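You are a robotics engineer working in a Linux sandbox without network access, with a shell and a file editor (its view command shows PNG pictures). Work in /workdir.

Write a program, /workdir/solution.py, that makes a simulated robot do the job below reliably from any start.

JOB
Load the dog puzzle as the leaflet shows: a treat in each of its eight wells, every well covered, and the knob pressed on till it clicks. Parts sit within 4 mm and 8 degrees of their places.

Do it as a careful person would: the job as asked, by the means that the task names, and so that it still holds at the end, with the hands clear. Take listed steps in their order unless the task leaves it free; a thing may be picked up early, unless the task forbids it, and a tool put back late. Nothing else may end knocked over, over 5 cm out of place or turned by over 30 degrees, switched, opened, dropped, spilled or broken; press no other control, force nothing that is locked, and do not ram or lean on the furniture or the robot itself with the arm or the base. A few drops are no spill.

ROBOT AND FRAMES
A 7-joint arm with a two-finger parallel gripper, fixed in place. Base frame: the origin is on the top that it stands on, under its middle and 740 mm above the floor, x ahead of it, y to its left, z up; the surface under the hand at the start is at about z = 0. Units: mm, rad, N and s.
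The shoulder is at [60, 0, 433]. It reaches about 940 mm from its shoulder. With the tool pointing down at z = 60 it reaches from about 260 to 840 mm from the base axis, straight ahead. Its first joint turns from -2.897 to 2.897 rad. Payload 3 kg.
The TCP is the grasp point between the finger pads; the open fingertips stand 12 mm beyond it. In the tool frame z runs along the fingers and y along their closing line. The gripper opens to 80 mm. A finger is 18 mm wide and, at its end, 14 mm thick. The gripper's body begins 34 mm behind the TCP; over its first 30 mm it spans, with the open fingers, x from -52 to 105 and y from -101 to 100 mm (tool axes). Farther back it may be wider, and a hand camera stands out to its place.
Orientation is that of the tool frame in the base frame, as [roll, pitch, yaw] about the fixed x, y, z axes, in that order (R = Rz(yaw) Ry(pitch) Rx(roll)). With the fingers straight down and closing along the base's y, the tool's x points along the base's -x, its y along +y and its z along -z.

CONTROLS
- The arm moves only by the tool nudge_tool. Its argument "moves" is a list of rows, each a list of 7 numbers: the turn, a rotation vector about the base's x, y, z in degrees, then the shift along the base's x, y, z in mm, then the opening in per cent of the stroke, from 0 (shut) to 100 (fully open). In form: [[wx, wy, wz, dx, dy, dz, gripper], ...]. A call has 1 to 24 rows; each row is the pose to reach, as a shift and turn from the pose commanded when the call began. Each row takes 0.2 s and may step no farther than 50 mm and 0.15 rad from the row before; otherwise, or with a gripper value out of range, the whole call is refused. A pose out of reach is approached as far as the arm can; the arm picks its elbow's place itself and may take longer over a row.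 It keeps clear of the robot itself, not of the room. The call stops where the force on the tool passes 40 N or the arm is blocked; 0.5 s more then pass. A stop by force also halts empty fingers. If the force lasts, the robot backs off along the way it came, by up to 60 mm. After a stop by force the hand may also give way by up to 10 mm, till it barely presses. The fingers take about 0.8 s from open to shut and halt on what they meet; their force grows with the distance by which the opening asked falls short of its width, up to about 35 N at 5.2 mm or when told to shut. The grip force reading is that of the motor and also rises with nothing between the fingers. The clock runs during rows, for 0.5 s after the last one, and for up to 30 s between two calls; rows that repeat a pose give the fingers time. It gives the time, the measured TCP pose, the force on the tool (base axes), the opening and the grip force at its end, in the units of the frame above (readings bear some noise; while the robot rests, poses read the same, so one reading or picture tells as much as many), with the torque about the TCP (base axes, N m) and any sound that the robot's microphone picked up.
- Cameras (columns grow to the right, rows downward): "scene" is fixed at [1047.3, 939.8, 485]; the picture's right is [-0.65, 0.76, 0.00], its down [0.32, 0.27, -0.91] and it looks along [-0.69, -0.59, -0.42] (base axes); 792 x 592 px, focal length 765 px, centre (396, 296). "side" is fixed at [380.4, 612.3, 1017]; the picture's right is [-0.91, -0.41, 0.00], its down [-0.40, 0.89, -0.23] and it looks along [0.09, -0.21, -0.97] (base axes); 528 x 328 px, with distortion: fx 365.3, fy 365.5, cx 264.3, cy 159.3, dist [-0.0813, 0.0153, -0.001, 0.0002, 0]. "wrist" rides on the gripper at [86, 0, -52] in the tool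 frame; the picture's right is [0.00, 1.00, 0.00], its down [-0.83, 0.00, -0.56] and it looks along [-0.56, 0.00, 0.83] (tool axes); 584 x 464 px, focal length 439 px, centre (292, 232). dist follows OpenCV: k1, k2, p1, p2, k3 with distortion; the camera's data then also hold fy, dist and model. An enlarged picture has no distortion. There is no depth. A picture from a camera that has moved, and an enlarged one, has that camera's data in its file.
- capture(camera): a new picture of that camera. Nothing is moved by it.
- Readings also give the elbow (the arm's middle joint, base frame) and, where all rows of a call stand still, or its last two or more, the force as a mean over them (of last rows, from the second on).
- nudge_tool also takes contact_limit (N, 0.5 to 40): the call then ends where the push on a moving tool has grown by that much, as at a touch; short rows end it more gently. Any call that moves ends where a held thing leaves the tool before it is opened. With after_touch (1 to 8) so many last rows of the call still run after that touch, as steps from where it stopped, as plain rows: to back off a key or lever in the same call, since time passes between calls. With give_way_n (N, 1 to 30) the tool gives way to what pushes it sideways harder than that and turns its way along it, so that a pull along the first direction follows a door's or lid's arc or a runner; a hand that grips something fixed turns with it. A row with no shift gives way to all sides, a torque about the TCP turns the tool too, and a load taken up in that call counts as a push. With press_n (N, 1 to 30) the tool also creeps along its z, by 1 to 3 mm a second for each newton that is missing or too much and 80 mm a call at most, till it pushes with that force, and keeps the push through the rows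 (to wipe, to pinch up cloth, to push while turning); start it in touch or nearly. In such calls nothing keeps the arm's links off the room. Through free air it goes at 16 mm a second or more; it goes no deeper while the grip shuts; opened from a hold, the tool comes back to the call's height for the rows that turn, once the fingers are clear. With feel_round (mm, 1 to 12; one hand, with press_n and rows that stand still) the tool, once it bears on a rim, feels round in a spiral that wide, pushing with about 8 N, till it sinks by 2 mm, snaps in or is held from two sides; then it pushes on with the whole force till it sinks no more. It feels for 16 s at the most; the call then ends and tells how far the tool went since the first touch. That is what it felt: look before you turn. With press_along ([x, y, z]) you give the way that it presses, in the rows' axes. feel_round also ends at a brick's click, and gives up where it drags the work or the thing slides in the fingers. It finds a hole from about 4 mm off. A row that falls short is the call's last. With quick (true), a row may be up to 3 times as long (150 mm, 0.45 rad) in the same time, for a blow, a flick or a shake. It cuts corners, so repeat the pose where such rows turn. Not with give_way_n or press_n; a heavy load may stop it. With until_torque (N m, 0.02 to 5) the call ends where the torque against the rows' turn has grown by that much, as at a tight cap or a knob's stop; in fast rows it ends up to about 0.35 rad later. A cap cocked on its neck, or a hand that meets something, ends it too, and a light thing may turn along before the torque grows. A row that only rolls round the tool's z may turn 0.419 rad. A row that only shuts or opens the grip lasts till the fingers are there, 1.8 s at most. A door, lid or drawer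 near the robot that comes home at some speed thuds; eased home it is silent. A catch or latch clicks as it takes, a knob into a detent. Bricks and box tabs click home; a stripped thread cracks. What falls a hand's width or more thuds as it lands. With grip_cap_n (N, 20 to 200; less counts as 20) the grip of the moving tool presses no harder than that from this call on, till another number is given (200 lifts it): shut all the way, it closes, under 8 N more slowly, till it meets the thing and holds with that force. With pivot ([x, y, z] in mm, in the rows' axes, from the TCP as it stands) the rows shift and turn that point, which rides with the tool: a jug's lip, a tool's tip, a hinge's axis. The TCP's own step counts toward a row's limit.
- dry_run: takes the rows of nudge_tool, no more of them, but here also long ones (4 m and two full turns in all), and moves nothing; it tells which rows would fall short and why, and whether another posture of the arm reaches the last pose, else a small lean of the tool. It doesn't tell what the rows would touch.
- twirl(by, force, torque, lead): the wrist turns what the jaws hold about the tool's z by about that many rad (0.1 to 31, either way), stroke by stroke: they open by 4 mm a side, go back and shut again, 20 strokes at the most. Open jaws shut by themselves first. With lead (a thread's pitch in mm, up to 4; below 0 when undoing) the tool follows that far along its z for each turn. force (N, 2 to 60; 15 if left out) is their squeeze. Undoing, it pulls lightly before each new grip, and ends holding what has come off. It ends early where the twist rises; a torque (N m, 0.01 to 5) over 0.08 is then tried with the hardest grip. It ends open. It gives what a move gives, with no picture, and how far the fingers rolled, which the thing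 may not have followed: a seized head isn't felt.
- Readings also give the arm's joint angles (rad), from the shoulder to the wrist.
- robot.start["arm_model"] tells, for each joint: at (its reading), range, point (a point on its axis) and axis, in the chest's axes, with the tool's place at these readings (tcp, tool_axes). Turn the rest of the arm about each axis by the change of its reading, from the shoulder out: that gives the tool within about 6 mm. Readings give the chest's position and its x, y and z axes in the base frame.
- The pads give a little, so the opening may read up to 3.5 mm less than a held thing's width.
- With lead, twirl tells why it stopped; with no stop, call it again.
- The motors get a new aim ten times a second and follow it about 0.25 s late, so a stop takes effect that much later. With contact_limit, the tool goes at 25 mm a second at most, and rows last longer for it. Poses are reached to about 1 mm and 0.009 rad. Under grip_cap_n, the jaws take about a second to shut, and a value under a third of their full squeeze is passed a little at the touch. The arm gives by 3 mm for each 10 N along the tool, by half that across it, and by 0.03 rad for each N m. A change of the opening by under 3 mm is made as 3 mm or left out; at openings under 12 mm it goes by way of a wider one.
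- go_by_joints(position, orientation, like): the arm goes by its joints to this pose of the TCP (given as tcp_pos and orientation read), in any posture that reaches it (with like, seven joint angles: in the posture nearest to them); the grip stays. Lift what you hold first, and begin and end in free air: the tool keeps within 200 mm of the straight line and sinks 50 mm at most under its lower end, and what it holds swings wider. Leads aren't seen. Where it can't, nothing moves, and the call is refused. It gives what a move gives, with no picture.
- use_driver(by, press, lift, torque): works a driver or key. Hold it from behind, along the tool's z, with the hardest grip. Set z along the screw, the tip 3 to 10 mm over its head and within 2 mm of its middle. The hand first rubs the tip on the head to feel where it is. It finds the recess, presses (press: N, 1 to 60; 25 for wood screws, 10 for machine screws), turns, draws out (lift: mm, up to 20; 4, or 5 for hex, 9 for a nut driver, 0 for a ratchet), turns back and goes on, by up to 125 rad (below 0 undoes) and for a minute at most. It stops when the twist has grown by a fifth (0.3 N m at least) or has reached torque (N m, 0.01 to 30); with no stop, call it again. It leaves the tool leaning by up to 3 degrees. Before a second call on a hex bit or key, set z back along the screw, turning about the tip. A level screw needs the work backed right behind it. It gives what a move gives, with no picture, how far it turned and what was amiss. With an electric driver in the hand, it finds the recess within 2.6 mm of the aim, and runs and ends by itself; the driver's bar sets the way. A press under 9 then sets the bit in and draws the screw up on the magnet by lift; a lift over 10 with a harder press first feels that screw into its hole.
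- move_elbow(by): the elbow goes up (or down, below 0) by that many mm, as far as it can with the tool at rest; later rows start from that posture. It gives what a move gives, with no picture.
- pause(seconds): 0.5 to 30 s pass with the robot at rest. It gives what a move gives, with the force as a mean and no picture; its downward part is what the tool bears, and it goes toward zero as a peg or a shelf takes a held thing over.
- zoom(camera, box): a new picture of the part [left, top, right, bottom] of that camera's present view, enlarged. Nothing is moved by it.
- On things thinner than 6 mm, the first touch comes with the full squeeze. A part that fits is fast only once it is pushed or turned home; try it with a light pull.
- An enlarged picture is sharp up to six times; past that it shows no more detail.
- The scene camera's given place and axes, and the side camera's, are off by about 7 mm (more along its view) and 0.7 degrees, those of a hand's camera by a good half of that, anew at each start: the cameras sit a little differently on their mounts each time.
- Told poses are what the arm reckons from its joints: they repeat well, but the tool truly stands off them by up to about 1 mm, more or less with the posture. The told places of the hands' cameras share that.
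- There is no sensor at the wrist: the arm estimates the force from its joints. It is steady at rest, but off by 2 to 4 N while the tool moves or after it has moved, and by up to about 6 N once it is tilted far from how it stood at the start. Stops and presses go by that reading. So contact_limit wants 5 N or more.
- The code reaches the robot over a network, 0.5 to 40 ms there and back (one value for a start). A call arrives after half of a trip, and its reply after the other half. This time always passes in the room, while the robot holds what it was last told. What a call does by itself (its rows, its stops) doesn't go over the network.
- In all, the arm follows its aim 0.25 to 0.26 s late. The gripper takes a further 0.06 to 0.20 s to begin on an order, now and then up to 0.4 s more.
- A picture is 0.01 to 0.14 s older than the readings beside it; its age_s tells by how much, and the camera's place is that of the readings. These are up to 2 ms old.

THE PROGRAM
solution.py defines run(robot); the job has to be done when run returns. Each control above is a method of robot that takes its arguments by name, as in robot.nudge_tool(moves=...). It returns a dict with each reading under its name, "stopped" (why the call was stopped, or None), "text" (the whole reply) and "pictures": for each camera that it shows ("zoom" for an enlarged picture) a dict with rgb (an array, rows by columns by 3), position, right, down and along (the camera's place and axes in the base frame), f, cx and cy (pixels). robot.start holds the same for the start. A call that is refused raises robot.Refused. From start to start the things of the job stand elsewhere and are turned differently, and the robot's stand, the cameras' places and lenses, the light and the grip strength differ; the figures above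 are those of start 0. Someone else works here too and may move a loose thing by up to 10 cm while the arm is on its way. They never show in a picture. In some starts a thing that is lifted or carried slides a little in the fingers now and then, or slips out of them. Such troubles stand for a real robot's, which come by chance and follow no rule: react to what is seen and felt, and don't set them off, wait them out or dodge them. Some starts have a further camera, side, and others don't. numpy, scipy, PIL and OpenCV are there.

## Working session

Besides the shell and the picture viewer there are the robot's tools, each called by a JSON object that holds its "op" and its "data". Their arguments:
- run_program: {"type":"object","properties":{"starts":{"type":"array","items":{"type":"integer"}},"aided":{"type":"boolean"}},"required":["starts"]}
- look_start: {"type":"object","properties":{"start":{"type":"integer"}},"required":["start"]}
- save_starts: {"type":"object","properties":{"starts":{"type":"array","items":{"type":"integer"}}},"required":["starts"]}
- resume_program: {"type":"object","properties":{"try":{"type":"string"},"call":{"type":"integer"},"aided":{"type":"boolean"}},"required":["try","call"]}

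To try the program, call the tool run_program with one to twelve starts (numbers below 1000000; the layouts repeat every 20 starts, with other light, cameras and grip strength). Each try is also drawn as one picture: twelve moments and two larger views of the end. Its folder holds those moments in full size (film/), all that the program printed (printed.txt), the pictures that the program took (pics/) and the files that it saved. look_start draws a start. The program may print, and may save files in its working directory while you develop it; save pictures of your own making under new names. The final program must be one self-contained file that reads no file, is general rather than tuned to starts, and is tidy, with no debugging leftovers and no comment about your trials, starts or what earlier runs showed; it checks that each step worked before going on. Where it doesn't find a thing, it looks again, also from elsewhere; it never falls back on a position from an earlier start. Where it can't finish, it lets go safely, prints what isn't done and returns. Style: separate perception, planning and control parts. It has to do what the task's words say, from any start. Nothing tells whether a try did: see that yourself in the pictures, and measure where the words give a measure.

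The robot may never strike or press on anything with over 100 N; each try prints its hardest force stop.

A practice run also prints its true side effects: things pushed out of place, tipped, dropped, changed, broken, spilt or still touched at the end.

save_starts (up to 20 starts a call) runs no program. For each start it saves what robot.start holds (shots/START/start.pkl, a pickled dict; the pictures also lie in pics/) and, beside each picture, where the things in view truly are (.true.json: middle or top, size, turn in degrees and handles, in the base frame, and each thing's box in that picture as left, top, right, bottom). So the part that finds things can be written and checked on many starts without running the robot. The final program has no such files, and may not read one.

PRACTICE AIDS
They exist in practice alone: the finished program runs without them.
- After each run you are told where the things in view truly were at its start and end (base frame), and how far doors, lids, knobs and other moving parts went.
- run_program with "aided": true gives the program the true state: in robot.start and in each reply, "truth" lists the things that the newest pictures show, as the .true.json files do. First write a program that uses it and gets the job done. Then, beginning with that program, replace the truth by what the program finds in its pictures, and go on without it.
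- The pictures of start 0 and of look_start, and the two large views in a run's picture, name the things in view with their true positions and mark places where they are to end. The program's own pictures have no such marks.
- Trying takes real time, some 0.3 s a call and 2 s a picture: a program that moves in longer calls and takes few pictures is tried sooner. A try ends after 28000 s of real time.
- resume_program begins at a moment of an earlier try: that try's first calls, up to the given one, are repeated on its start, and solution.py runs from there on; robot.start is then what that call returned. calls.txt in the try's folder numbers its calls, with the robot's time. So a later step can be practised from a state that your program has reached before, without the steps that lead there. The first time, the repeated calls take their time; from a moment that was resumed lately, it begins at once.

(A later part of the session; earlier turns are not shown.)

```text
go [352.6 199.4 488.4] -> [352.9, 200.0, 488.4] err [ 0.28  0.61 -0.04] [ 0.11 -0.02  0.15] F [1.5, 0.2, -2.1] w 80.0 0.1 q [0.648, -0.23, -0.021, 2.143, -0.044, 1.824, -0.068] None [] t 3.5
go [307.7 253.1 488.4] -> [307.2, 253.4, 488.2] err [-0.48  0.34 -0.24] [ 0.04 -0.01  0.01] F [-0.8, -1.0, -0.7] w 80.0 0.1 q [0.702, -0.232, 0.063, 2.145, 0.051, 1.826, 0.058] None [] t 4.7
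go [346.6 501.5 488.4] -> [347.4, 501.1, 487.9] err [ 0.77 -0.39 -0.54] [-0.1  -0.14 -0.15] F [0.8, -0.9, -0.3] w 80.0 0.0 q [0.901, 0.539, 0.243, 1.138, -0.119, 2.075, 0.012] None [] t 6.8
go [283.9 532.5 488.4] -> [283.2, 532.7, 488.8] err [-0.66  0.22  0.36] [0.2  0.2  0.07] F [0.1, 0.5, -0.5] w 80.0 0.1 q [1.004, 0.536, 0.232, 1.141, -0.049, 2.068, 0.115] None [] t 8.0
go [565.6 375.9 506.5] -> [565.7, 375.0, 506.1] err [ 0.1  -0.86 -0.4 ] [-0.28  0.37 -0.02] F [-0.7, 0.7, 0.0] w 80.0 0.1 q [0.616, 0.456, 0.038, 1.201, -0.03, 1.768, -0.044] None [] t 10.7
go [520.8 429.6 506.5] -> [521.2, 429.7, 507.2] err [0.42 0.06 0.7 ] [ 0.06 -0.02 -0.02] F [-1.2, -1.6, -0.7] w 80.0 0.0 q [0.689, 0.452, 0.079, 1.208, -0.016, 1.756, 0.068] None [] t 11.8
go [648.  167.1 492.6] -> [647.5, 168.4, 492.3] err [-0.54  1.32 -0.31] [ 0.1  -0.19  0.13] F [-0.5, -2.4, -1.2] w 80.0 0.1 q [0.342, 0.602, -0.089, 1.004, 0.014, 2.037, -0.077] None [] t 14.9
go [625.1 233.2 492.6] -> [625.9, 232.4, 492.5] err [ 0.82 -0.81 -0.11] [-0.33  0.09  0.01] F [-0.8, 1.3, -0.6] w 80.0 0.1 q [0.414, 0.616, -0.054, 0.981, 0.045, 2.054, 0.038] None [] t 16.8
go [372.5 361.1 306.4] -> [372.2, 360.1, 306.8] err [-0.26 -1.04  0.44] [ 0.22 -0.36 -0.05] F [-2.4, 0.1, 0.9] w 80.0 0.1 q [0.766, -0.019, 0.072, 2.447, 0.129, 0.724, 1.312] None [] t 19.3
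go [403.9 217.5 306.4] -> [403.8, 218.6, 306.5] err [-0.06  1.14  0.14] [-0.23 -0.17  0.03] F [-0.3, -2.1, 0.6] w 80.0 0.1 q [0.674, -0.182, -0.098, 2.616, -0.084, 0.787, -0.36] None [] t 22.5
go [547.5 248.9 306.4] -> [548.0, 248.8, 306.0] err [ 0.46 -0.06 -0.36] [-0.07  0.27  0.06] F [-2.8, -0.8, -0.6] w 80.0 0.0 q [0.606, 0.152, -0.12, 2.238, -0.087, 0.717, -2.021] None [] t 25.6

start 23: the program ran to its end; ended at 26 s after 23 calls; force stops 0; side effects: none; picture: runs/007_start23/film.png
truly, at the start (base frame, mm): dog puzzle base middle [460.0, 205.0, 34.0], turned -180.0 degrees; meaty dog treat middle [788.0, 377.0, 8.0], turned -174.0 degrees; meaty dog treat middle [689.0, 277.0, 16.0], turned 19.0 degrees; meaty dog treat middle [579.0, 389.0, 16.0], turned -65.0 degrees; meaty dog treat middle [804.0, 106.0, 8.0], turned 101.0 degrees; meaty dog treat middle [742.0, 251.0, 8.0], turned 88.0 degrees; meaty dog treat middle [632.0, 143.0, 16.0], turned 108.0 degrees; meaty dog treat middle [623.0, 277.0, 16.0], turned -90.0 degrees; meaty dog treat middle [687.0, 137.0, 16.0], turned 22.0 degrees; sliding cover middle [675.0, 358.0, 22.0], turned -180.0 degrees; sliding cover middle [674.0, 53.0, 19.0], turned -81.0 degrees; stop block middle [499.0, 385.0, 24.0], turned 59.0 degrees; hiding cup middle [250.0, 120.0, 30.0], turned -180.0 degrees; hiding cup middle [250.0, 200.0, 30.0], turned -180.0 degrees; hiding cup middle [259.0, 269.0, 30.0], turned -121.0 degrees; swivel bone middle [300.0, 365.0, 15.0], turned -180.0 degrees
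truly, at the end (base frame, mm): dog puzzle base middle [460.0, 205.0, 34.0], turned -180.0 degrees; meaty dog treat middle [788.0, 377.0, 8.0], turned -174.0 degrees; meaty dog treat middle [689.0, 277.0, 16.0], turned 19.0 degrees; meaty dog treat middle [579.0, 389.0, 16.0], turned -65.0 degrees; meaty dog treat middle [804.0, 106.0, 8.0], turned 101.0 degrees; meaty dog treat middle [742.0, 251.0, 8.0], turned 88.0 degrees; meaty dog treat middle [632.0, 143.0, 16.0], turned 108.0 degrees; meaty dog treat middle [623.0, 277.0, 16.0], turned -90.0 degrees; meaty dog treat middle [687.0, 137.0, 16.0], turned 22.0 degrees; sliding cover middle [675.0, 358.0, 22.0], turned -180.0 degrees; sliding cover middle [674.0, 53.0, 19.0], turned -81.0 degrees; stop block middle [499.0, 385.0, 24.0], turned 59.0 degrees; hiding cup middle [250.0, 120.0, 30.0], turned -180.0 degrees; hiding cup middle [250.0, 200.0, 30.0], turned -180.0 degrees; hiding cup middle [259.0, 269.0, 30.0], turned -121.0 degrees; swivel bone middle [300.0, 365.0, 15.0], turned -180.0 degrees
mat 473.29296875 225.9973907470703 343.652587890625 521.6194458007812 179.45936584472656
go [476.3 -90.9 408.6] -> [475.7, -91.3, 409.2] err [-0.6 -0.4  0.6] [ 0.   -0.11  0.  ] F [0.3, 1.0, -0.1] w 80.1 0.1 q [0.223, -0.375, -0.421, 2.492, -0.18, 1.002, -0.073] None [] t 1.4
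go [605.8 299.  500. ] -> [606.0, 299.3, 499.6] err [ 0.18  0.33 -0.37] [0.05 0.17 0.13] F [1.2, 0.0, 0.1] w 80.1 0.0 q [0.539, 0.52, -0.047, 1.115, 0.0, 1.883, -0.066] None [] t 4.5
go [568.8 358.4 500. ] -> [568.9, 358.4, 499.9] err [ 0.11  0.02 -0.07] [-0.08  0.09 -0.04] F [0.3, -0.7, -0.4] w 80.1 0.1 q [0.613, 0.518, -0.009, 1.117, 0.023, 1.883, 0.051] None [] t 5.8
go [665.4  52.4 490.6] -> [665.0, 51.6, 491.0] err [-0.44 -0.84  0.37] [-0.04 -0.27 -0.21] F [-0.5, -0.9, 1.2] w 80.1 0.1 q [0.234, 0.641, -0.236, 0.96, 0.079, 2.093, -0.117] None [] t 8.3
go [655.4 121.7 490.6] -> [655.9, 122.8, 490.3] err [ 0.51  1.09 -0.33] [-0.14 -0.28 -0.03] F [-0.2, -1.4, -0.6] w 80.1 0.1 q [0.307, 0.644, -0.197, 0.951, 0.119, 2.098, 0.005] None [] t 9.6
go [355.7  69.8 488.3] -> [355.7, 69.4, 487.9] err [-0.03 -0.44 -0.35] [0.08 0.26 0.18] F [1.5, -1.2, -0.6] w 80.1 0.1 q [0.466, -0.387, -0.176, 2.288, -0.084, 1.843, -0.024] None [] t 11.9
go [331.9 135.7 488.3] -> [331.8, 136.2, 488.6] err [-0.1   0.54  0.35] [-0.04  0.34  0.25] F [-0.5, -0.2, -0.3] w 80.1 0.0 q [0.52, -0.382, -0.079, 2.286, 0.031, 1.84, 0.103] None [] t 13.1
go [357.2 383.4 488.4] -> [357.3, 383.4, 488.2] err [ 0.13  0.01 -0.24] [ 0.03 -0.22 -0.23] F [1.5, 0.5, 0.6] w 80.1 0.0 q [0.75, 0.176, 0.192, 1.663, -0.056, 1.899, -0.03] None [] t 15.2
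go [298.9 422.2 488.4] -> [298.5, 421.9, 488.5] err [-0.4  -0.27  0.06] [ 0.07 -0.25  0.06] F [0.1, 0.8, 0.1] w 80.1 0.1 q [0.813, 0.175, 0.25, 1.667, 0.003, 1.897, 0.089] None [] t 16.4
go [383.8 275.7 306.4] -> [384.0, 275.7, 306.7] err [ 0.22 -0.04  0.34] [0.25 0.06 0.13] F [-0.1, -0.3, 0.5] w 80.1 0.1 q [0.564, -0.159, 0.12, 2.608, 0.169, 0.709, 1.3] None [] t 19.7
go [389.3 128.8 306.4] -> [389.3, 128.6, 305.9] err [ 0.04 -0.18 -0.46] [-0.01 -0.12 -0.11] F [0.9, 1.4, 0.5] w 80.1 0.0 q [0.593, -0.353, -0.225, 2.78, -0.161, 0.791, -0.314] None [] t 22.9
go [536.2 134.3 306.4] -> [536.9, 134.3, 307.0] err [0.68 0.04 0.64] [-0.14  0.15  0.28] F [0.2, 0.1, -0.1] w 80.1 0.2 q [0.684, 0.014, -0.394, 2.421, -0.113, 0.67, -2.021] None [] t 26.0

start 24: the program ran to its end; ended at 25 s after 23 calls; force stops 0; side effects: none; picture: runs/007_start24/film.png
truly, at the start (base frame, mm): dog puzzle base middle [410.0, 255.0, 34.0], turned -180.0 degrees; meaty dog treat middle [719.0, 162.0, 8.0], turned -16.0 degrees; meaty dog treat middle [586.0, 97.0, 8.0], turned -147.0 degrees; meaty dog treat middle [684.0, 343.0, 8.0], turned -14.0 degrees; meaty dog treat middle [729.0, 319.0, 8.0], turned 102.0 degrees; meaty dog treat middle [533.0, 110.0, 9.0], turned -1.0 degrees; meaty dog treat middle [759.0, 355.0, 8.0], turned 178.0 degrees; meaty dog treat middle [587.0, 179.0, 16.0], turned 76.0 degrees; meaty dog treat middle [575.0, 262.0, 16.0], turned -17.0 degrees; sliding cover middle [656.0, 163.0, 22.0], turned 133.0 degrees; sliding cover middle [464.0, 107.0, 19.0], turned -22.0 degrees; stop block middle [450.0, 412.0, 24.0], turned -180.0 degrees; hiding cup middle [217.0, 151.0, 30.0], turned 101.0 degrees; hiding cup middle [200.0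, 250.0, 30.0], turned -180.0 degrees; hiding cup middle [200.0, 330.0, 30.0], turned -180.0 degrees; swivel bone middle [201.0, 440.0, 15.0], turned -179.0 degrees
truly, at the end (base frame, mm): dog puzzle base middle [410.0, 255.0, 34.0], turned -180.0 degrees; meaty dog treat middle [719.0, 162.0, 8.0], turned -16.0 degrees; meaty dog treat middle [586.0, 97.0, 8.0], turned -147.0 degrees; meaty dog treat middle [684.0, 343.0, 8.0], turned -14.0 degrees; meaty dog treat middle [729.0, 319.0, 8.0], turned 102.0 degrees; meaty dog treat middle [533.0, 110.0, 9.0], turned -1.0 degrees; meaty dog treat middle [759.0, 355.0, 8.0], turned 178.0 degrees; meaty dog treat middle [587.0, 179.0, 16.0], turned 76.0 degrees; meaty dog treat middle [575.0, 262.0, 16.0], turned -17.0 degrees; sliding cover middle [656.0, 163.0, 22.0], turned 133.0 degrees; sliding cover middle [464.0, 107.0, 19.0], turned -22.0 degrees; stop block middle [450.0, 412.0, 24.0], turned -180.0 degrees; hiding cup middle [217.0, 151.0, 30.0], turned 101.0 degrees; hiding cup middle [200.0, 250.0, 30.0], turned -180.0 degrees; hiding cup middle [200.0, 330.0, 30.0], turned -180.0 degrees; swivel bone middle [201.0, 440.0, 15.0], turned -179.0 degrees
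mat 416.05621337890625 276.5980224609375 517.915771484375 334.78173828125 0.49365875124931335
go [180.9 394.9 366.6] -> [180.8, 394.4, 367.2] err [-0.1 -0.5  0.6] [ 0.   -0.11 -0.11] F [0.2, -2.1, -1.6] w 80.1 0.1 q [1.218, -0.325, 0.056, 2.597, 0.017, 0.867, 1.26] None [] t 1.4
go [321.8 145.7 486.4] -> [321.7, 145.8, 486.2] err [-0.08  0.06 -0.22] [0.12 0.35 0.09] F [-1.0, 1.5, -3.0] w 80.1 0.0 q [1.115, -0.417, -0.499, 2.278, -0.143, 1.89, 0.093] None [] t 3.7
go [280.8 202.5 486.4] -> [280.4, 203.3, 485.9] err [-0.41  0.79 -0.52] [-0.28 -0.44 -0.06] F [-1.8, -2.6, -4.7] w 80.1 0.1 q [1.192, -0.405, -0.422, 2.285, -0.035, 1.864, 0.232] None [] t 4.9
go [294.  439.5 488.4] -> [294.2, 438.9, 488.5] err [ 0.18 -0.6   0.06] [0.1  0.3  0.17] F [-0.1, 0.0, -2.9] w 80.1 0.0 q [1.314, 0.222, -0.246, 1.604, 0.003, 1.916, -0.101] None [] t 7.0
go [230.1 468.  488.4] -> [230.4, 468.5, 488.4] err [ 0.32  0.53 -0.04] [-0.3  -0.05  0.04] F [0.0, -2.2, -2.3] w 80.1 0.0 q [1.445, 0.229, -0.267, 1.597, 0.07, 1.925, 0.019] None [] t 8.1
go [565.9 358.2 498.2] -> [566.3, 358.3, 498.4] err [0.37 0.06 0.23] [ 0.2  -0.12 -0.15] F [-1.0, 1.3, -1.4] w 80.1 0.0 q [0.937, 0.576, -0.49, 1.091, 0.194, 1.927, -0.175] None [] t 10.7
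go [522.3 413.  498.2] -> [521.7, 412.8, 498.1] err [-0.61 -0.2  -0.07] [ 0.2  -0.12 -0.15] F [-1.1, -1.3, -1.8] w 80.1 0.0 q [1.011, 0.565, -0.449, 1.098, 0.211, 1.925, -0.059] None [] t 11.9
go [637.  114.9 488.4] -> [637.6, 114.6, 488.7] err [ 0.59 -0.32  0.26] [ 0.04  0.16 -0.02] F [-1.0, 0.8, -2.4] w 80.1 0.1 q [0.565, 0.656, -0.597, 1.035, 0.223, 2.128, -0.229] None [] t 14.3
go [619.3 182.6 488.4] -> [618.9, 182.4, 487.8] err [-0.37 -0.23 -0.64] [0.02 0.03 0.01] F [0.4, -0.7, -3.6] w 80.1 0.1 q [0.67, 0.654, -0.607, 1.042, 0.286, 2.135, -0.12] None [] t 15.4
go [323.7 313.  306.4] -> [323.4, 312.7, 306.8] err [-0.31 -0.34  0.44] [-0.11  0.2   0.16] F [-0.5, -1.3, -1.8] w 80.1 0.0 q [1.204, -0.22, -0.37, 2.658, 0.016, 0.703, 1.422] None [] t 18.2
go [352.  168.7 306.4] -> [352.2, 169.2, 305.9] err [ 0.24  0.49 -0.46] [ 0.19  0.26 -0.21] F [0.0, -0.5, -3.3] w 80.1 0.1 q [1.169, -0.494, -0.689, 2.81, -0.452, 0.864, -0.103] None [] t 21.4
go [496.3 197.  306.4] -> [497.0, 197.1, 306.9] err [0.71 0.14 0.54] [ 0.11 -0.2   0.02] F [-1.0, -3.4, -1.6] w 80.1 0.0 q [1.703, -0.101, -1.272, 2.473, -0.278, 0.668, -1.904] None [] t 24.5

start 25: the program ran to its end; ended at 25 s after 23 calls; force stops 0; side effects: none; picture: runs/007_start25/film.png
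truly, at the start (base frame, mm): dog puzzle base middle [401.0, 166.0, 34.0], turned 85.0 degrees; meaty dog treat middle [708.0, 189.0, 8.0], turned 168.0 degrees; meaty dog treat middle [648.0, 131.0, 16.0], turned 114.0 degrees; meaty dog treat middle [626.0, 47.0, 8.0], turned 53.0 degrees; meaty dog treat middle [626.0, 94.0, 16.0], turned 22.0 degrees; meaty dog treat middle [716.0, 274.0, 8.0], turned 98.0 degrees; meaty dog treat middle [538.0, 60.0, 9.0], turned 163.0 degrees; meaty dog treat middle [586.0, 89.0, 16.0], turned 73.0 degrees; meaty dog treat middle [708.0, 336.0, 8.0], turned -122.0 degrees; sliding cover middle [559.0, 279.0, 22.0], turned 86.0 degrees; sliding cover middle [540.0, 358.0, 22.0], turned -180.0 degrees; stop block middle [450.0, 362.0, 24.0], turned -180.0 degrees; hiding cup middle [222.0, 106.0, 30.0], turned -30.0 degrees; hiding cup middle [200.0, 200.0, 30.0], turned 180.0 degrees; hiding cup middle [200.0, 280.0, 30.0], turned -180.0 degrees; swivel bone middle [263.0, 384.0, 15.0], turned -148.0 degrees
truly, at the end (base frame, mm): dog puzzle base middle [401.0, 166.0, 34.0], turned 85.0 degrees; meaty dog treat middle [708.0, 189.0, 8.0], turned 168.0 degrees; meaty dog treat middle [648.0, 131.0, 16.0], turned 114.0 degrees; meaty dog treat middle [626.0, 47.0, 8.0], turned 53.0 degrees; meaty dog treat middle [626.0, 94.0, 16.0], turned 22.0 degrees; meaty dog treat middle [716.0, 274.0, 8.0], turned 98.0 degrees; meaty dog treat middle [538.0, 60.0, 9.0], turned 163.0 degrees; meaty dog treat middle [586.0, 89.0, 16.0], turned 73.0 degrees; meaty dog treat middle [708.0, 336.0, 8.0], turned -122.0 degrees; sliding cover middle [559.0, 279.0, 22.0], turned 86.0 degrees; sliding cover middle [540.0, 358.0, 22.0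], turned -180.0 degrees; stop block middle [450.0, 362.0, 24.0], turned -180.0 degrees; hiding cup middle [222.0, 106.0, 30.0], turned -30.0 degrees; hiding cup middle [200.0, 200.0, 30.0], turned 180.0 degrees; hiding cup middle [200.0, 280.0, 30.0], turned -180.0 degrees; swivel bone middle [263.0, 384.0, 15.0], turned -148.0 degrees
mat 414.200927734375 231.09896850585938 536.2264404296875 342.0661315917969 0.09529336541891098
go [ 450.  -139.2  427.2] -> [449.7, -139.8, 428.0] err [-0.3 -0.6  0.8] [0. 0. 0.] F [-2.1, 0.6, -1.4] w 79.9 0.0 q [0.141, -0.449, -0.454, 2.492, -0.218, 1.066, -0.166] None [] t 1.4
go [338.7  98.2 484.9] -> [338.4, 98.8, 484.2] err [-0.28  0.59 -0.65] [-0.08 -0.19 -0.1 ] F [-1.1, 0.8, -0.3] w 79.9 0.1 q [0.41, -0.347, -0.026, 2.279, -0.058, 1.897, -0.065] None [] t 3.5
go [307.8 161.  484.9] -> [308.0, 161.2, 485.1] err [0.24 0.19 0.25] [0.19 0.07 0.41] F [-1.9, -0.5, -1.3] w 79.9 0.1 q [0.468, -0.347, 0.063, 2.276, 0.063, 1.902, 0.051] None [] t 4.7
go [294.1 393.1 488.4] -> [293.9, 392.8, 488.0] err [-0.2  -0.32 -0.44] [-0.09  0.13 -0.38] F [-1.9, 0.3, 0.2] w 79.9 0.1 q [0.712, 0.091, 0.351, 1.778, -0.051, 1.876, -0.033] None [] t 6.7
go [231.4 424.2 488.4] -> [231.4, 423.8, 488.5] err [ 0.   -0.43  0.06] [-0.09  0.13  0.03] F [-1.0, 0.7, -0.6] w 79.9 0.1 q [0.775, 0.093, 0.412, 1.778, 0.012, 1.874, 0.086] None [] t 7.9
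go [581.9 327.  495.4] -> [582.5, 327.6, 495.2] err [ 0.63  0.6  -0.19] [-0.16 -0.1  -0.02] F [-2.0, 1.1, -0.3] w 79.9 0.2 q [0.511, 0.578, 0.091, 1.037, -0.065, 1.984, -0.028] None [] t 10.7
go [541.4 384.1 495.4] -> [541.1, 384.3, 495.4] err [-0.3   0.19  0.01] [-0.16 -0.1   0.09] F [-0.6, 0.4, 0.2] w 79.9 0.1 q [0.588, 0.574, 0.126, 1.044, -0.033, 1.981, 0.087] None [] t 11.9
go [632.1  64.2 488.4] -> [632.5, 63.6, 488.8] err [ 0.42 -0.56  0.36] [ 0.53 -0.11 -0.11] F [-1.3, 1.6, -1.8] w 79.9 0.1 q [0.176, 0.52, -0.082, 1.154, 0.005, 2.061, -0.08] None [] t 14.6
go [620.1 133.1 488.4] -> [619.7, 133.9, 488.5] err [-0.36  0.78  0.06] [-0.27 -0.02  0.01] F [-1.6, -0.4, -1.1] w 79.9 0.1 q [0.253, 0.52, -0.044, 1.154, 0.044, 2.065, 0.047] None [] t 15.7
go [326.2 238.3 306.4] -> [326.7, 237.6, 306.2] err [ 0.45 -0.7  -0.16] [-0.06 -0.2   0.11] F [-1.0, 0.3, 0.6] w 79.9 0.2 q [0.503, -0.375, 0.218, 2.817, 0.251, 0.716, 1.279] None [] t 18.5
go [328.7  91.2 306.4] -> [328.4, 91.8, 306.3] err [-0.3   0.55 -0.06] [-0.09  0.21 -0.15] F [-0.9, 0.5, 0.5] w 79.9 0.0 q [0.508, -0.614, -0.194, 2.979, -0.197, 0.86, -0.311] None [] t 21.6
go [475.8  93.7 306.4] -> [476.2, 93.7, 306.4] err [ 0.45 -0.    0.04] [ 0.12 -0.01  0.28] F [-1.5, 0.0, 1.2] w 79.9 0.0 q [0.796, -0.208, -0.578, 2.641, -0.305, 0.649, -1.911] None [] t 24.7

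start 26: the program ran to its end; ended at 27 s after 23 calls; force stops 0; side effects: none; picture: runs/007_start26/film.png
truly, at the start (base frame, mm): dog puzzle base middle [458.0, 166.0, 33.0], turned 93.0 degrees; meaty dog treat middle [692.0, 109.0, 16.0], turned 55.0 degrees; meaty dog treat middle [708.0, 388.0, 16.0], turned 19.0 degrees; meaty dog treat middle [746.0, 221.0, 8.0], turned -161.0 degrees; meaty dog treat middle [699.0, 156.0, 16.0], turned -138.0 degrees; meaty dog treat middle [689.0, 38.0, 8.0], turned 152.0 degrees; meaty dog treat middle [653.0, 382.0, 16.0], turned 148.0 degrees; meaty dog treat middle [793.0, 276.0, 8.0], turned -125.0 degrees; meaty dog treat middle [692.0, 196.0, 16.0], turned 179.0 degrees; sliding cover middle [798.0, 376.0, 14.0], turned 160.0 degrees; sliding cover middle [612.0, 127.0, 22.0], turned 80.0 degrees; stop block middle [479.0, 365.0, 24.0], turned -143.0 degrees; hiding cup middle [268.0, 135.0, 30.0], turned -40.0 degrees; hiding cup middle [270.0, 209.0, 30.0], turned -9.0 degrees; hiding cup middle [250.0, 280.0, 30.0], turned -180.0 degrees; swivel bone middle [286.0, 377.0, 15.0], turned -5.0 degrees
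truly, at the end (base frame, mm): dog puzzle base middle [458.0, 166.0, 33.0], turned 93.0 degrees; meaty dog treat middle [692.0, 109.0, 16.0], turned 55.0 degrees; meaty dog treat middle [708.0, 388.0, 16.0], turned 19.0 degrees; meaty dog treat middle [746.0, 221.0, 8.0], turned -161.0 degrees; meaty dog treat middle [699.0, 156.0, 16.0], turned -138.0 degrees; meaty dog treat middle [689.0, 38.0, 8.0], turned 152.0 degrees; meaty dog treat middle [653.0, 382.0, 16.0], turned 148.0 degrees; meaty dog treat middle [793.0, 276.0, 8.0], turned -125.0 degrees; meaty dog treat middle [692.0, 196.0, 16.0], turned 179.0 degrees; sliding cover middle [798.0, 376.0, 14.0], turned 160.0 degrees; sliding cover middle [612.0, 127.0, 22.0], turned 80.0 degrees; stop block middle [479.0, 365.0, 24.0], turned -143.0 degrees; hiding cup middle [268.0, 135.0, 30.0], turned -40.0 degrees; hiding cup middle [270.0, 209.0, 30.0], turned -9.0 degrees; hiding cup middle [250.0, 280.0, 30.0], turned -180.0 degrees; swivel bone middle [286.0, 377.0, 15.0], turned -5.0 degrees
mat 461.1517028808594 240.20506286621094 340.7645568847656 529.7534790039062 179.34093475341797
go [ 499.4 -224.1  358.8] -> [499.0, -224.0, 359.2] err [-0.4  0.1  0.4] [ 0.   -0.11  0.  ] F [0.0, 0.9, 1.3] w 80.1 0.0 q [-1.138, -0.091, 0.661, 2.353, 0.075, 0.862, -0.527] None [] t 1.4
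go [597.5 313.  499.7] -> [597.6, 313.0, 498.7] err [ 0.1  -0.02 -1.02] [-0.11  0.13  0.06] F [-1.1, -0.3, -0.6] w 80.1 0.1 q [-0.035, 0.705, 0.962, 1.087, -0.482, 1.972, 0.211] None [] t 5.2
go [558.9 371.4 499.7] -> [558.7, 371.2, 499.9] err [-0.23 -0.23  0.18] [-0.16  0.09 -0.03] F [0.4, 0.5, -1.0] w 80.1 0.0 q [0.045, 0.717, 0.998, 1.089, -0.466, 1.967, 0.33] None [] t 6.4
go [662.3  68.4 489.8] -> [662.2, 68.3, 490.2] err [-0.05 -0.09  0.38] [ 0.35 -0.42 -0.24] F [0.0, 2.1, -1.1] w 80.1 0.0 q [-0.297, 0.763, 0.796, 0.927, -0.421, 2.168, 0.175] None [] t 8.9
go [650.4 137.4 489.8] -> [650.6, 138.2, 489.3] err [ 0.25  0.83 -0.52] [-0.3   0.17  0.39] F [0.5, -0.3, 0.1] w 80.1 0.1 q [-0.206, 0.794, 0.841, 0.899, -0.407, 2.185, 0.298] None [] t 10.0
go [349.1  90.4 487.8] -> [349.2, 90.0, 488.1] err [ 0.1  -0.36  0.29] [ 0.13  0.13 -0.41] F [0.5, 1.7, 0.8] w 80.1 0.1 q [-0.646, -0.593, 0.819, 2.279, 0.173, 1.874, -0.456] None [] t 12.4
go [320.6 154.3 487.8] -> [320.5, 154.1, 487.8] err [-0.13 -0.21 -0.01] [-0.2   0.05  0.22] F [2.3, -0.1, 0.6] w 80.1 0.0 q [-0.578, -0.654, 0.883, 2.267, 0.288, 1.932, -0.363] None [] t 13.5
go [344.7 400.  488.4] -> [344.7, 400.2, 487.9] err [ 0.05  0.16 -0.54] [ 0.04 -0.11 -0.18] F [-0.3, 1.6, 0.1] w 80.1 0.0 q [-1.124, -0.49, 1.848, 1.625, 0.267, 1.951, -0.375] None [] t 15.7
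go [284.9 436.5 488.4] -> [285.3, 436.4, 488.7] err [ 0.43 -0.05  0.26] [ 0.04 -0.11  0.22] F [0.1, -0.2, 2.1] w 80.1 0.0 q [-1.014, -0.489, 1.85, 1.618, 0.326, 1.976, -0.264] None [] t 16.9
go [387.6 242.5 305.4] -> [387.8, 241.7, 305.9] err [ 0.24 -0.8   0.54] [ 0.17 -0.12 -0.08] F [-0.4, 1.4, 2.3] w 80.1 0.1 q [-0.709, -0.791, 1.325, 2.587, 0.997, 1.103, 0.719] None [] t 20.4
go [381.5  95.6 305.4] -> [381.3, 96.4, 305.4] err [-0.2   0.84  0.04] [0.28 0.   0.12] F [1.1, 0.4, 1.1] w 80.1 0.1 q [-0.541, -0.62, 0.93, 2.806, 0.581, 0.911, -0.88] None [] t 23.6
go [528.4  89.5 305.4] -> [528.4, 89.1, 305.4] err [-0.04 -0.4   0.04] [-0.    0.03 -0.08] F [0.8, 0.5, 2.0] w 80.1 0.0 q [-0.668, -0.054, 0.874, 2.487, -0.056, 0.646, -2.065] None [] t 26.7

start 27: the program ran to its end; ended at 24 s after 23 calls; force stops 0; side effects: none; picture: runs/007_start27/film.png
truly, at the start (base frame, mm): dog puzzle base middle [355.0, 490.0, 34.0], turned 90.0 degrees; meaty dog treat middle [236.0, 255.0, 16.0], turned -122.0 degrees; meaty dog treat middle [457.0, 326.0, 16.0], turned 85.0 degrees; meaty dog treat middle [193.0, 209.0, 8.0], turned 87.0 degrees; meaty dog treat middle [358.0, 177.0, 8.0], turned 86.0 degrees; meaty dog treat middle [475.0, 292.0, 16.0], turned -1.0 degrees; meaty dog treat middle [202.0, 168.0, 8.0], turned -20.0 degrees; meaty dog treat middle [350.0, 323.0, 16.0], turned 26.0 degrees; meaty dog treat middle [304.0, 195.0, 8.0], turned 149.0 degrees; sliding cover middle [483.0, 209.0, 19.0], turned -133.0 degrees; sliding cover middle [532.0, 383.0, 22.0], turned -164.0 degrees; stop block middle [544.0, 476.0, 24.0], turned 146.0 degrees; hiding cup middle [270.0, 700.0, 30.0], turned 90.0 degrees; hiding cup middle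 [350.0, 700.0, 30.0], turned 90.0 degrees; hiding cup middle [437.0, 720.0, 30.0], turned -40.0 degrees; swivel bone middle [515.0, 650.0, 15.0], turned 90.0 degrees
truly, at the end (base frame, mm): dog puzzle base middle [355.0, 490.0, 34.0], turned 90.0 degrees; meaty dog treat middle [236.0, 255.0, 16.0], turned -122.0 degrees; meaty dog treat middle [457.0, 326.0, 16.0], turned 85.0 degrees; meaty dog treat middle [193.0, 209.0, 8.0], turned 87.0 degrees; meaty dog treat middle [358.0, 177.0, 8.0], turned 86.0 degrees; meaty dog treat middle [475.0, 292.0, 16.0], turned -1.0 degrees; meaty dog treat middle [202.0, 168.0, 8.0], turned -20.0 degrees; meaty dog treat middle [350.0, 323.0, 16.0], turned 26.0 degrees; meaty dog treat middle [304.0, 195.0, 8.0], turned 149.0 degrees; sliding cover middle [483.0, 209.0, 19.0], turned -133.0 degrees; sliding cover middle [532.0, 383.0, 22.0], turned -164.0 degrees; stop block middle [544.0, 476.0, 24.0], turned 146.0 degrees; hiding cup middle [270.0, 700.0, 30.0], turned 90.0 degrees; hiding cup middle [350.0, 700.0, 30.0], turned 90.0 degrees; hiding cup middle [437.0, 720.0, 30.0], turned -40.0 degrees; swivel bone middle [515.0, 650.0, 15.0], turned 90.0 degrees
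mat 386.80194091796875 482.8778076171875 518.0549926757812 338.4607238769531 89.78353118896484
go [502.  223.5 419. ] -> [501.9, 223.8, 418.8] err [-0.1  0.3 -0.2] [0. 0. 0.] F [-0.9, -0.2, -1.1] w 80.1 0.1 q [0.443, -0.141, 0.024, 2.265, 0.003, 1.018, 0.466] None [] t 1.4
go [580.  306.3 488.5] -> [580.3, 306.3, 488.1] err [ 0.34  0.03 -0.43] [ 0.01  0.04 -0.23] F [-1.3, 0.3, -0.1] w 80.1 0.1 q [0.499, 0.679, 0.08, 0.894, -0.068, 2.164, -0.03] None [] t 3.4
go [541.  364.4 488.5] -> [541.5, 364.4, 489.1] err [ 0.5  -0.02  0.57] [-0.08 -0.02  0.24] F [-1.2, 2.1, -0.5] w 80.1 0.2 q [0.576, 0.681, 0.113, 0.892, -0.026, 2.166, 0.084] None [] t 4.6
go [297.8 331.9 488.4] -> [297.4, 331.3, 488.0] err [-0.44 -0.57 -0.44] [-0.26 -0.16  0.23] F [-2.0, 1.6, 0.4] w 80.1 0.0 q [0.682, -0.072, 0.281, 1.967, -0.031, 1.84, -0.079] None [] t 6.8
go [237.7 367.6 488.4] -> [237.6, 367.7, 488.8] err [-0.05  0.08  0.36] [0.16 0.1  0.1 ] F [0.4, 0.0, -0.8] w 80.1 0.1 q [0.738, -0.073, 0.351, 1.963, 0.054, 1.84, 0.042] None [] t 8.0
go [264.6 586.4 499. ] -> [264.5, 587.0, 498.9] err [-0.14  0.57 -0.15] [-0.02  0.09 -0.03] F [-0.1, 0.6, 2.3] w 80.1 0.0 q [0.956, 0.564, 0.442, 1.096, -0.206, 1.916, 0.059] None [] t 10.0
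go [197.4 605.7 499. ] -> [197.3, 605.5, 499.0] err [-0.06 -0.24 -0.05] [-0.02  0.09 -0.14] F [0.2, 1.2, 1.0] w 80.1 0.1 q [1.035, 0.564, 0.471, 1.103, -0.18, 1.911, 0.173] None [] t 11.1
go [458.1 495.5 512.2] -> [458.5, 494.9, 512.2] err [ 0.39 -0.6  -0.01] [0.25 0.21 0.08] F [-0.9, 0.1, 0.3] w 80.1 0.1 q [0.66, 0.412, 0.312, 1.283, -0.117, 1.66, 0.01] None [] t 13.5
go [401.2 536.3 512.2] -> [400.7, 536.7, 512.5] err [-0.51  0.43  0.29] [-0.03 -0.58  0.01] F [-1.2, -0.1, 1.6] w 80.1 0.1 q [0.744, 0.414, 0.347, 1.286, -0.12, 1.656, 0.129] None [] t 14.7
go [252.9 509.9 306.4] -> [252.7, 509.9, 306.0] err [-0.23 -0.03 -0.36] [-0.01  0.1  -0.27] F [-2.3, 0.6, 0.1] w 80.1 0.0 q [0.86, 0.175, 0.333, 2.204, 0.044, 0.791, 1.356] None [] t 17.3
go [335.1 387.9 306.4] -> [335.6, 387.6, 306.7] err [ 0.53 -0.33  0.34] [ 0.03  0.09 -0.09] F [-2.0, -0.6, -0.3] w 80.1 0.0 q [0.646, 0.009, 0.316, 2.395, -0.051, 0.82, -0.38] None [] t 20.5
go [457.1 470.1 306.4] -> [457.7, 470.5, 306.0] err [ 0.63  0.43 -0.36] [-0.25  0.06  0.14] F [-2.0, 0.4, 0.6] w 80.1 0.1 q [0.574, 0.347, 0.33, 1.97, -0.26, 0.82, -1.894] None [] t 23.7

start 28: the program ran to its end; ended at 25 s after 23 calls; force stops 0; side effects: none; picture: runs/007_start28/film.png
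truly, at the start (base frame, mm): dog puzzle base middle [410.0, 355.0, 34.0], turned -180.0 degrees; meaty dog treat middle [513.0, 490.0, 16.0], turned 158.0 degrees; meaty dog treat middle [498.0, 228.0, 16.0], turned -134.0 degrees; meaty dog treat middle [475.0, 492.0, 16.0], turned -49.0 degrees; meaty dog treat middle [592.0, 226.0, 16.0], turned -162.0 degrees; meaty dog treat middle [710.0, 364.0, 8.0], turned 38.0 degrees; meaty dog treat middle [648.0, 268.0, 16.0], turned 34.0 degrees; meaty dog treat middle [657.0, 231.0, 16.0], turned 35.0 degrees; meaty dog treat middle [558.0, 188.0, 8.0], turned -38.0 degrees; sliding cover middle [728.0, 443.0, 14.0], turned 73.0 degrees; sliding cover middle [632.0, 535.0, 22.0], turned 106.0 degrees; stop block middle [424.0, 573.0, 22.0], turned 107.0 degrees; hiding cup middle [221.0, 248.0, 30.0], turned -98.0 degrees; hiding cup middle [200.0, 350.0, 30.0], turned -180.0 degrees; hiding cup middle [182.0, 523.0, 30.0], turned 139.0 degrees; swivel bone middle [316.0, 538.0, 15.0], turned -41.0 degrees
truly, at the end (base frame, mm): dog puzzle base middle [410.0, 355.0, 34.0], turned -180.0 degrees; meaty dog treat middle [513.0, 490.0, 16.0], turned 158.0 degrees; meaty dog treat middle [498.0, 228.0, 16.0], turned -134.0 degrees; meaty dog treat middle [475.0, 492.0, 16.0], turned -49.0 degrees; meaty dog treat middle [592.0, 226.0, 16.0], turned -162.0 degrees; meaty dog treat middle [710.0, 364.0, 8.0], turned 38.0 degrees; meaty dog treat middle [648.0, 268.0, 16.0], turned 34.0 degrees; meaty dog treat middle [657.0, 231.0, 16.0], turned 35.0 degrees; meaty dog treat middle [558.0, 188.0, 8.0], turned -38.0 degrees; sliding cover middle [728.0, 443.0, 14.0], turned 73.0 degrees; sliding cover middle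 [632.0, 535.0, 22.0], turned 106.0 degrees; stop block middle [424.0, 573.0, 22.0], turned 107.0 degrees; hiding cup middle [221.0, 248.0, 30.0], turned -98.0 degrees; hiding cup middle [200.0, 350.0, 30.0], turned -180.0 degrees; hiding cup middle [182.0, 523.0, 30.0], turned 139.0 degrees; swivel bone middle [316.0, 538.0, 15.0], turned -41.0 degrees
mat 434.728515625 381.3530578613281 515.920166015625 335.25250244140625 0.012467686086893082
go [215.6 356.2 431.6] -> [215.7, 355.6, 430.9] err [ 0.1 -0.6 -0.7] [ 0.13  0.   -0.  ] F [-0.5, 0.4, 0.3] w 79.9 0.1 q [1.11, -0.49, 0.044, 2.562, 0.024, 1.07, 1.136] None [] t 1.4
go [318.8 250.9 488.4] -> [318.8, 250.5, 489.1] err [ 0.01 -0.4   0.66] [-0.07 -0.04  0.02] F [-2.0, 1.1, -2.0] w 79.9 0.0 q [1.147, -0.225, -0.323, 2.121, -0.082, 1.833, -0.01] None [] t 3.7
go [265.4 296.2 488.4] -> [264.8, 297.5, 487.7] err [-0.62  1.31 -0.74] [-0.13 -0.11 -0.09] F [0.2, -0.3, -0.5] w 79.9 0.0 q [1.194, -0.216, -0.232, 2.122, 0.014, 1.824, 0.117] None [] t 4.9
go [312.7 547.8 488.4] -> [313.5, 547.2, 488.8] err [ 0.8  -0.61  0.35] [ 0.16  0.02 -0.11] F [-0.6, 0.3, -1.4] w 79.9 0.0 q [1.236, 0.675, -0.157, 0.904, 0.044, 2.159, -0.099] None [] t 7.1
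go [247.5 573.4 488.4] -> [247.2, 573.1, 488.7] err [-0.35 -0.3   0.25] [ 0.19 -0.05  0.21] F [-0.7, -0.1, -1.8] w 79.9 0.2 q [1.307, 0.675, -0.115, 0.902, 0.084, 2.161, 0.021] None [] t 8.2
go [538.9 410.  506.9] -> [539.3, 409.9, 506.5] err [ 0.4  -0.06 -0.37] [0.05 0.24 0.01] F [0.0, -0.4, -1.4] w 79.9 0.0 q [0.946, 0.466, -0.33, 1.211, 0.115, 1.756, -0.127] None [] t 10.8
go [490.5 460.5 506.9] -> [490.1, 461.5, 506.4] err [-0.4   0.97 -0.47] [-0.16  0.04  0.08] F [-0.9, 0.1, -0.8] w 79.9 0.1 q [1.021, 0.463, -0.286, 1.211, 0.12, 1.758, -0.012] None [] t 12.0
go [630.  214.3 491.3] -> [629.9, 213.6, 491.6] err [-0.07 -0.68  0.33] [ 0.12 -0.07  0.15] F [-1.7, 0.1, -1.1] w 79.9 0.1 q [0.625, 0.661, -0.445, 0.965, 0.178, 2.089, -0.182] None [] t 14.5
go [601.6 278.3 491.3] -> [602.0, 278.9, 491.3] err [0.39 0.62 0.03] [-0.16 -0.07 -0.21] F [0.4, -0.8, 0.0] w 79.9 0.2 q [0.695, 0.663, -0.403, 0.951, 0.216, 2.101, -0.051] None [] t 15.6
go [315.4 398.3 306.4] -> [315.5, 398.4, 306.9] err [0.06 0.12 0.54] [0.23 0.01 0.19] F [-1.1, 0.1, -0.8] w 79.9 0.1 q [1.23, -0.028, -0.25, 2.454, 0.122, 0.73, 1.314] None [] t 18.4
go [366.7 260.4 306.4] -> [366.6, 259.8, 306.2] err [-0.12 -0.64 -0.16] [ 0.24 -0.21 -0.1 ] F [-1.0, 0.4, 0.5] w 79.9 0.0 q [1.194, -0.223, -0.494, 2.635, -0.199, 0.789, -0.278] None [] t 21.6
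go [504.6 311.7 306.4] -> [504.4, 312.0, 306.4] err [-0.16  0.28  0.04] [ 0.25 -0.22  0.04] F [0.2, 0.5, 0.1] w 79.9 0.0 q [1.192, 0.159, -0.567, 2.264, 0.016, 0.695, -2.093] None [] t 24.7

start 29: the program ran to its end; ended at 24 s after 23 calls; force stops 0; side effects: none; picture: runs/007_start29/film.png
truly, at the start (base frame, mm): dog puzzle base middle [454.0, 209.0, 34.0], turned -168.0 degrees; meaty dog treat middle [559.0, 429.0, 16.0], turned 6.0 degrees; meaty dog treat middle [795.0, 157.0, 8.0], turned 39.0 degrees; meaty dog treat middle [756.0, 204.0, 8.0], turned 102.0 degrees; meaty dog treat middle [764.0, 241.0, 8.0], turned -114.0 degrees; meaty dog treat middle [701.0, 99.0, 9.0], turned 0.0 degrees; meaty dog treat middle [797.0, 348.0, 8.0], turned -13.0 degrees; meaty dog treat middle [575.0, 368.0, 16.0], turned -124.0 degrees; meaty dog treat middle [757.0, 295.0, 8.0], turned -46.0 degrees; sliding cover middle [684.0, 214.0, 22.0], turned -52.0 degrees; sliding cover middle [755.0, 410.0, 18.0], turned -22.0 degrees; stop block middle [500.0, 412.0, 24.0], turned -180.0 degrees; hiding cup middle [250.0, 170.0, 30.0], turned -180.0 degrees; hiding cup middle [250.0, 250.0, 30.0], turned -180.0 degrees; hiding cup middle [250.0, 330.0, 30.0], turned -180.0 degrees; swivel bone middle [300.0, 415.0, 15.0], turned -180.0 degrees
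truly, at the end (base frame, mm): dog puzzle base middle [454.0, 209.0, 34.0], turned -168.0 degrees; meaty dog treat middle [559.0, 429.0, 16.0], turned 6.0 degrees; meaty dog treat middle [795.0, 157.0, 8.0], turned 39.0 degrees; meaty dog treat middle [756.0, 204.0, 8.0], turned 102.0 degrees; meaty dog treat middle [764.0, 241.0, 8.0], turned -114.0 degrees; meaty dog treat middle [701.0, 99.0, 9.0], turned 0.0 degrees; meaty dog treat middle [797.0, 348.0, 8.0], turned -13.0 degrees; meaty dog treat middle [575.0, 368.0, 16.0], turned -124.0 degrees; meaty dog treat middle [757.0, 295.0, 8.0], turned -46.0 degrees; sliding cover middle [684.0, 214.0, 22.0], turned -52.0 degrees; sliding cover middle [755.0, 410.0, 18.0], turned -22.0 degrees; stop block middle [500.0, 412.0, 24.0], turned -180.0 degrees; hiding cup middle [250.0, 170.0, 30.0], turned -180.0 degrees; hiding cup middle [250.0, 250.0, 30.0], turned -180.0 degrees; hiding cup middle [250.0, 330.0, 30.0], turned -180.0 degrees; swivel bone middle [300.0, 415.0, 15.0], turned -180.0 degrees
mat 474.8392028808594 288.7184143066406 537.2047119140625 344.9918212890625 0.4734651446342468
go [498.  256.3 373.9] -> [497.6, 255.8, 374.5] err [-0.4 -0.5  0.6] [ 0.13 -0.    0.  ] F [1.4, -0.2, -0.4] w 80.0 0.0 q [0.515, -0.054, 0.014, 2.288, 0.002, 0.906, 0.527] None [] t 1.4
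go [360.2 139.  488.4] -> [360.1, 139.0, 488.3] err [-0.14 -0.   -0.14] [ 0.2  -0.18  0.01] F [-0.9, -0.8, -1.7] w 80.0 0.0 q [0.51, -0.307, -0.042, 2.217, -0.051, 1.822, -0.065] None [] t 3.3
go [324.3 199.1 488.4] -> [324.4, 199.3, 488.0] err [ 0.12  0.24 -0.44] [-0.31  0.18 -0.05] F [0.8, -1.7, -0.7] w 80.0 0.0 q [0.564, -0.298, 0.047, 2.211, 0.051, 1.831, 0.065] None [] t 4.5
go [355.  446.7 488.4] -> [355.0, 446.7, 488.1] err [-0.03  0.02 -0.34] [0.01 0.08 0.07] F [0.2, -1.0, 0.1] w 80.0 0.1 q [0.778, 0.361, 0.276, 1.414, -0.096, 1.977, 0.002] None [] t 6.6
go [294.2 481.4 488.4] -> [294.4, 481.7, 488.4] err [ 0.18  0.34 -0.04] [0.01 0.08 0.07] F [1.8, -0.3, -0.7] w 80.0 0.1 q [0.848, 0.365, 0.319, 1.412, -0.044, 1.974, 0.124] None [] t 7.8
go [584.7 343.2 503.7] -> [584.8, 342.6, 503.6] err [ 0.1  -0.58 -0.15] [-0.17 -0.1   0.09] F [-0.1, -0.4, -0.6] w 80.0 0.0 q [0.555, 0.476, 0.045, 1.175, -0.037, 1.808, -0.042] None [] t 10.4
go [543.2 399.5 503.7] -> [542.9, 400.1, 503.6] err [-0.27  0.57 -0.15] [ 0.14 -0.16 -0.38] F [-0.2, -0.9, -0.4] w 80.0 0.0 q [0.627, 0.475, 0.082, 1.18, -0.014, 1.801, 0.077] None [] t 11.6
go [658.9 117.3 492. ] -> [659.1, 116.3, 492.3] err [ 0.18 -1.01  0.27] [0.05 0.12 0.4 ] F [0.0, -0.6, -0.8] w 80.0 0.1 q [0.258, 0.625, -0.093, 0.97, 0.012, 2.068, -0.087] None [] t 13.9
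go [641.6 185.1 492. ] -> [641.5, 186.1, 491.9] err [-0.05  0.98 -0.13] [-0.05  0.09 -0.05] F [-0.3, -2.1, -1.6] w 80.0 0.0 q [0.333, 0.623, -0.058, 0.972, 0.054, 2.068, 0.04] None [] t 15.1
go [376.8 278.7 306.4] -> [377.0, 278.2, 306.6] err [ 0.21 -0.46  0.24] [ 0.19 -0.35 -0.18] F [1.7, -1.5, 0.6] w 80.0 0.0 q [0.565, -0.173, 0.138, 2.623, 0.169, 0.7, 1.307] None [] t 17.7
go [384.3 131.8 306.4] -> [384.2, 132.0, 306.1] err [-0.14  0.21 -0.26] [-0.07 -0.36  0.02] F [0.6, -1.3, 0.4] w 80.0 0.0 q [0.59, -0.367, -0.204, 2.794, -0.159, 0.787, -0.318] None [] t 20.8
go [531.2 139.3 306.4] -> [531.3, 139.2, 306.2] err [ 0.09 -0.14 -0.16] [-0.45 -0.11  0.03] F [0.0, -0.5, 0.0] w 80.0 0.1 q [0.684, 0.003, -0.38, 2.435, -0.134, 0.665, -2.0] None [] t 24.0
```

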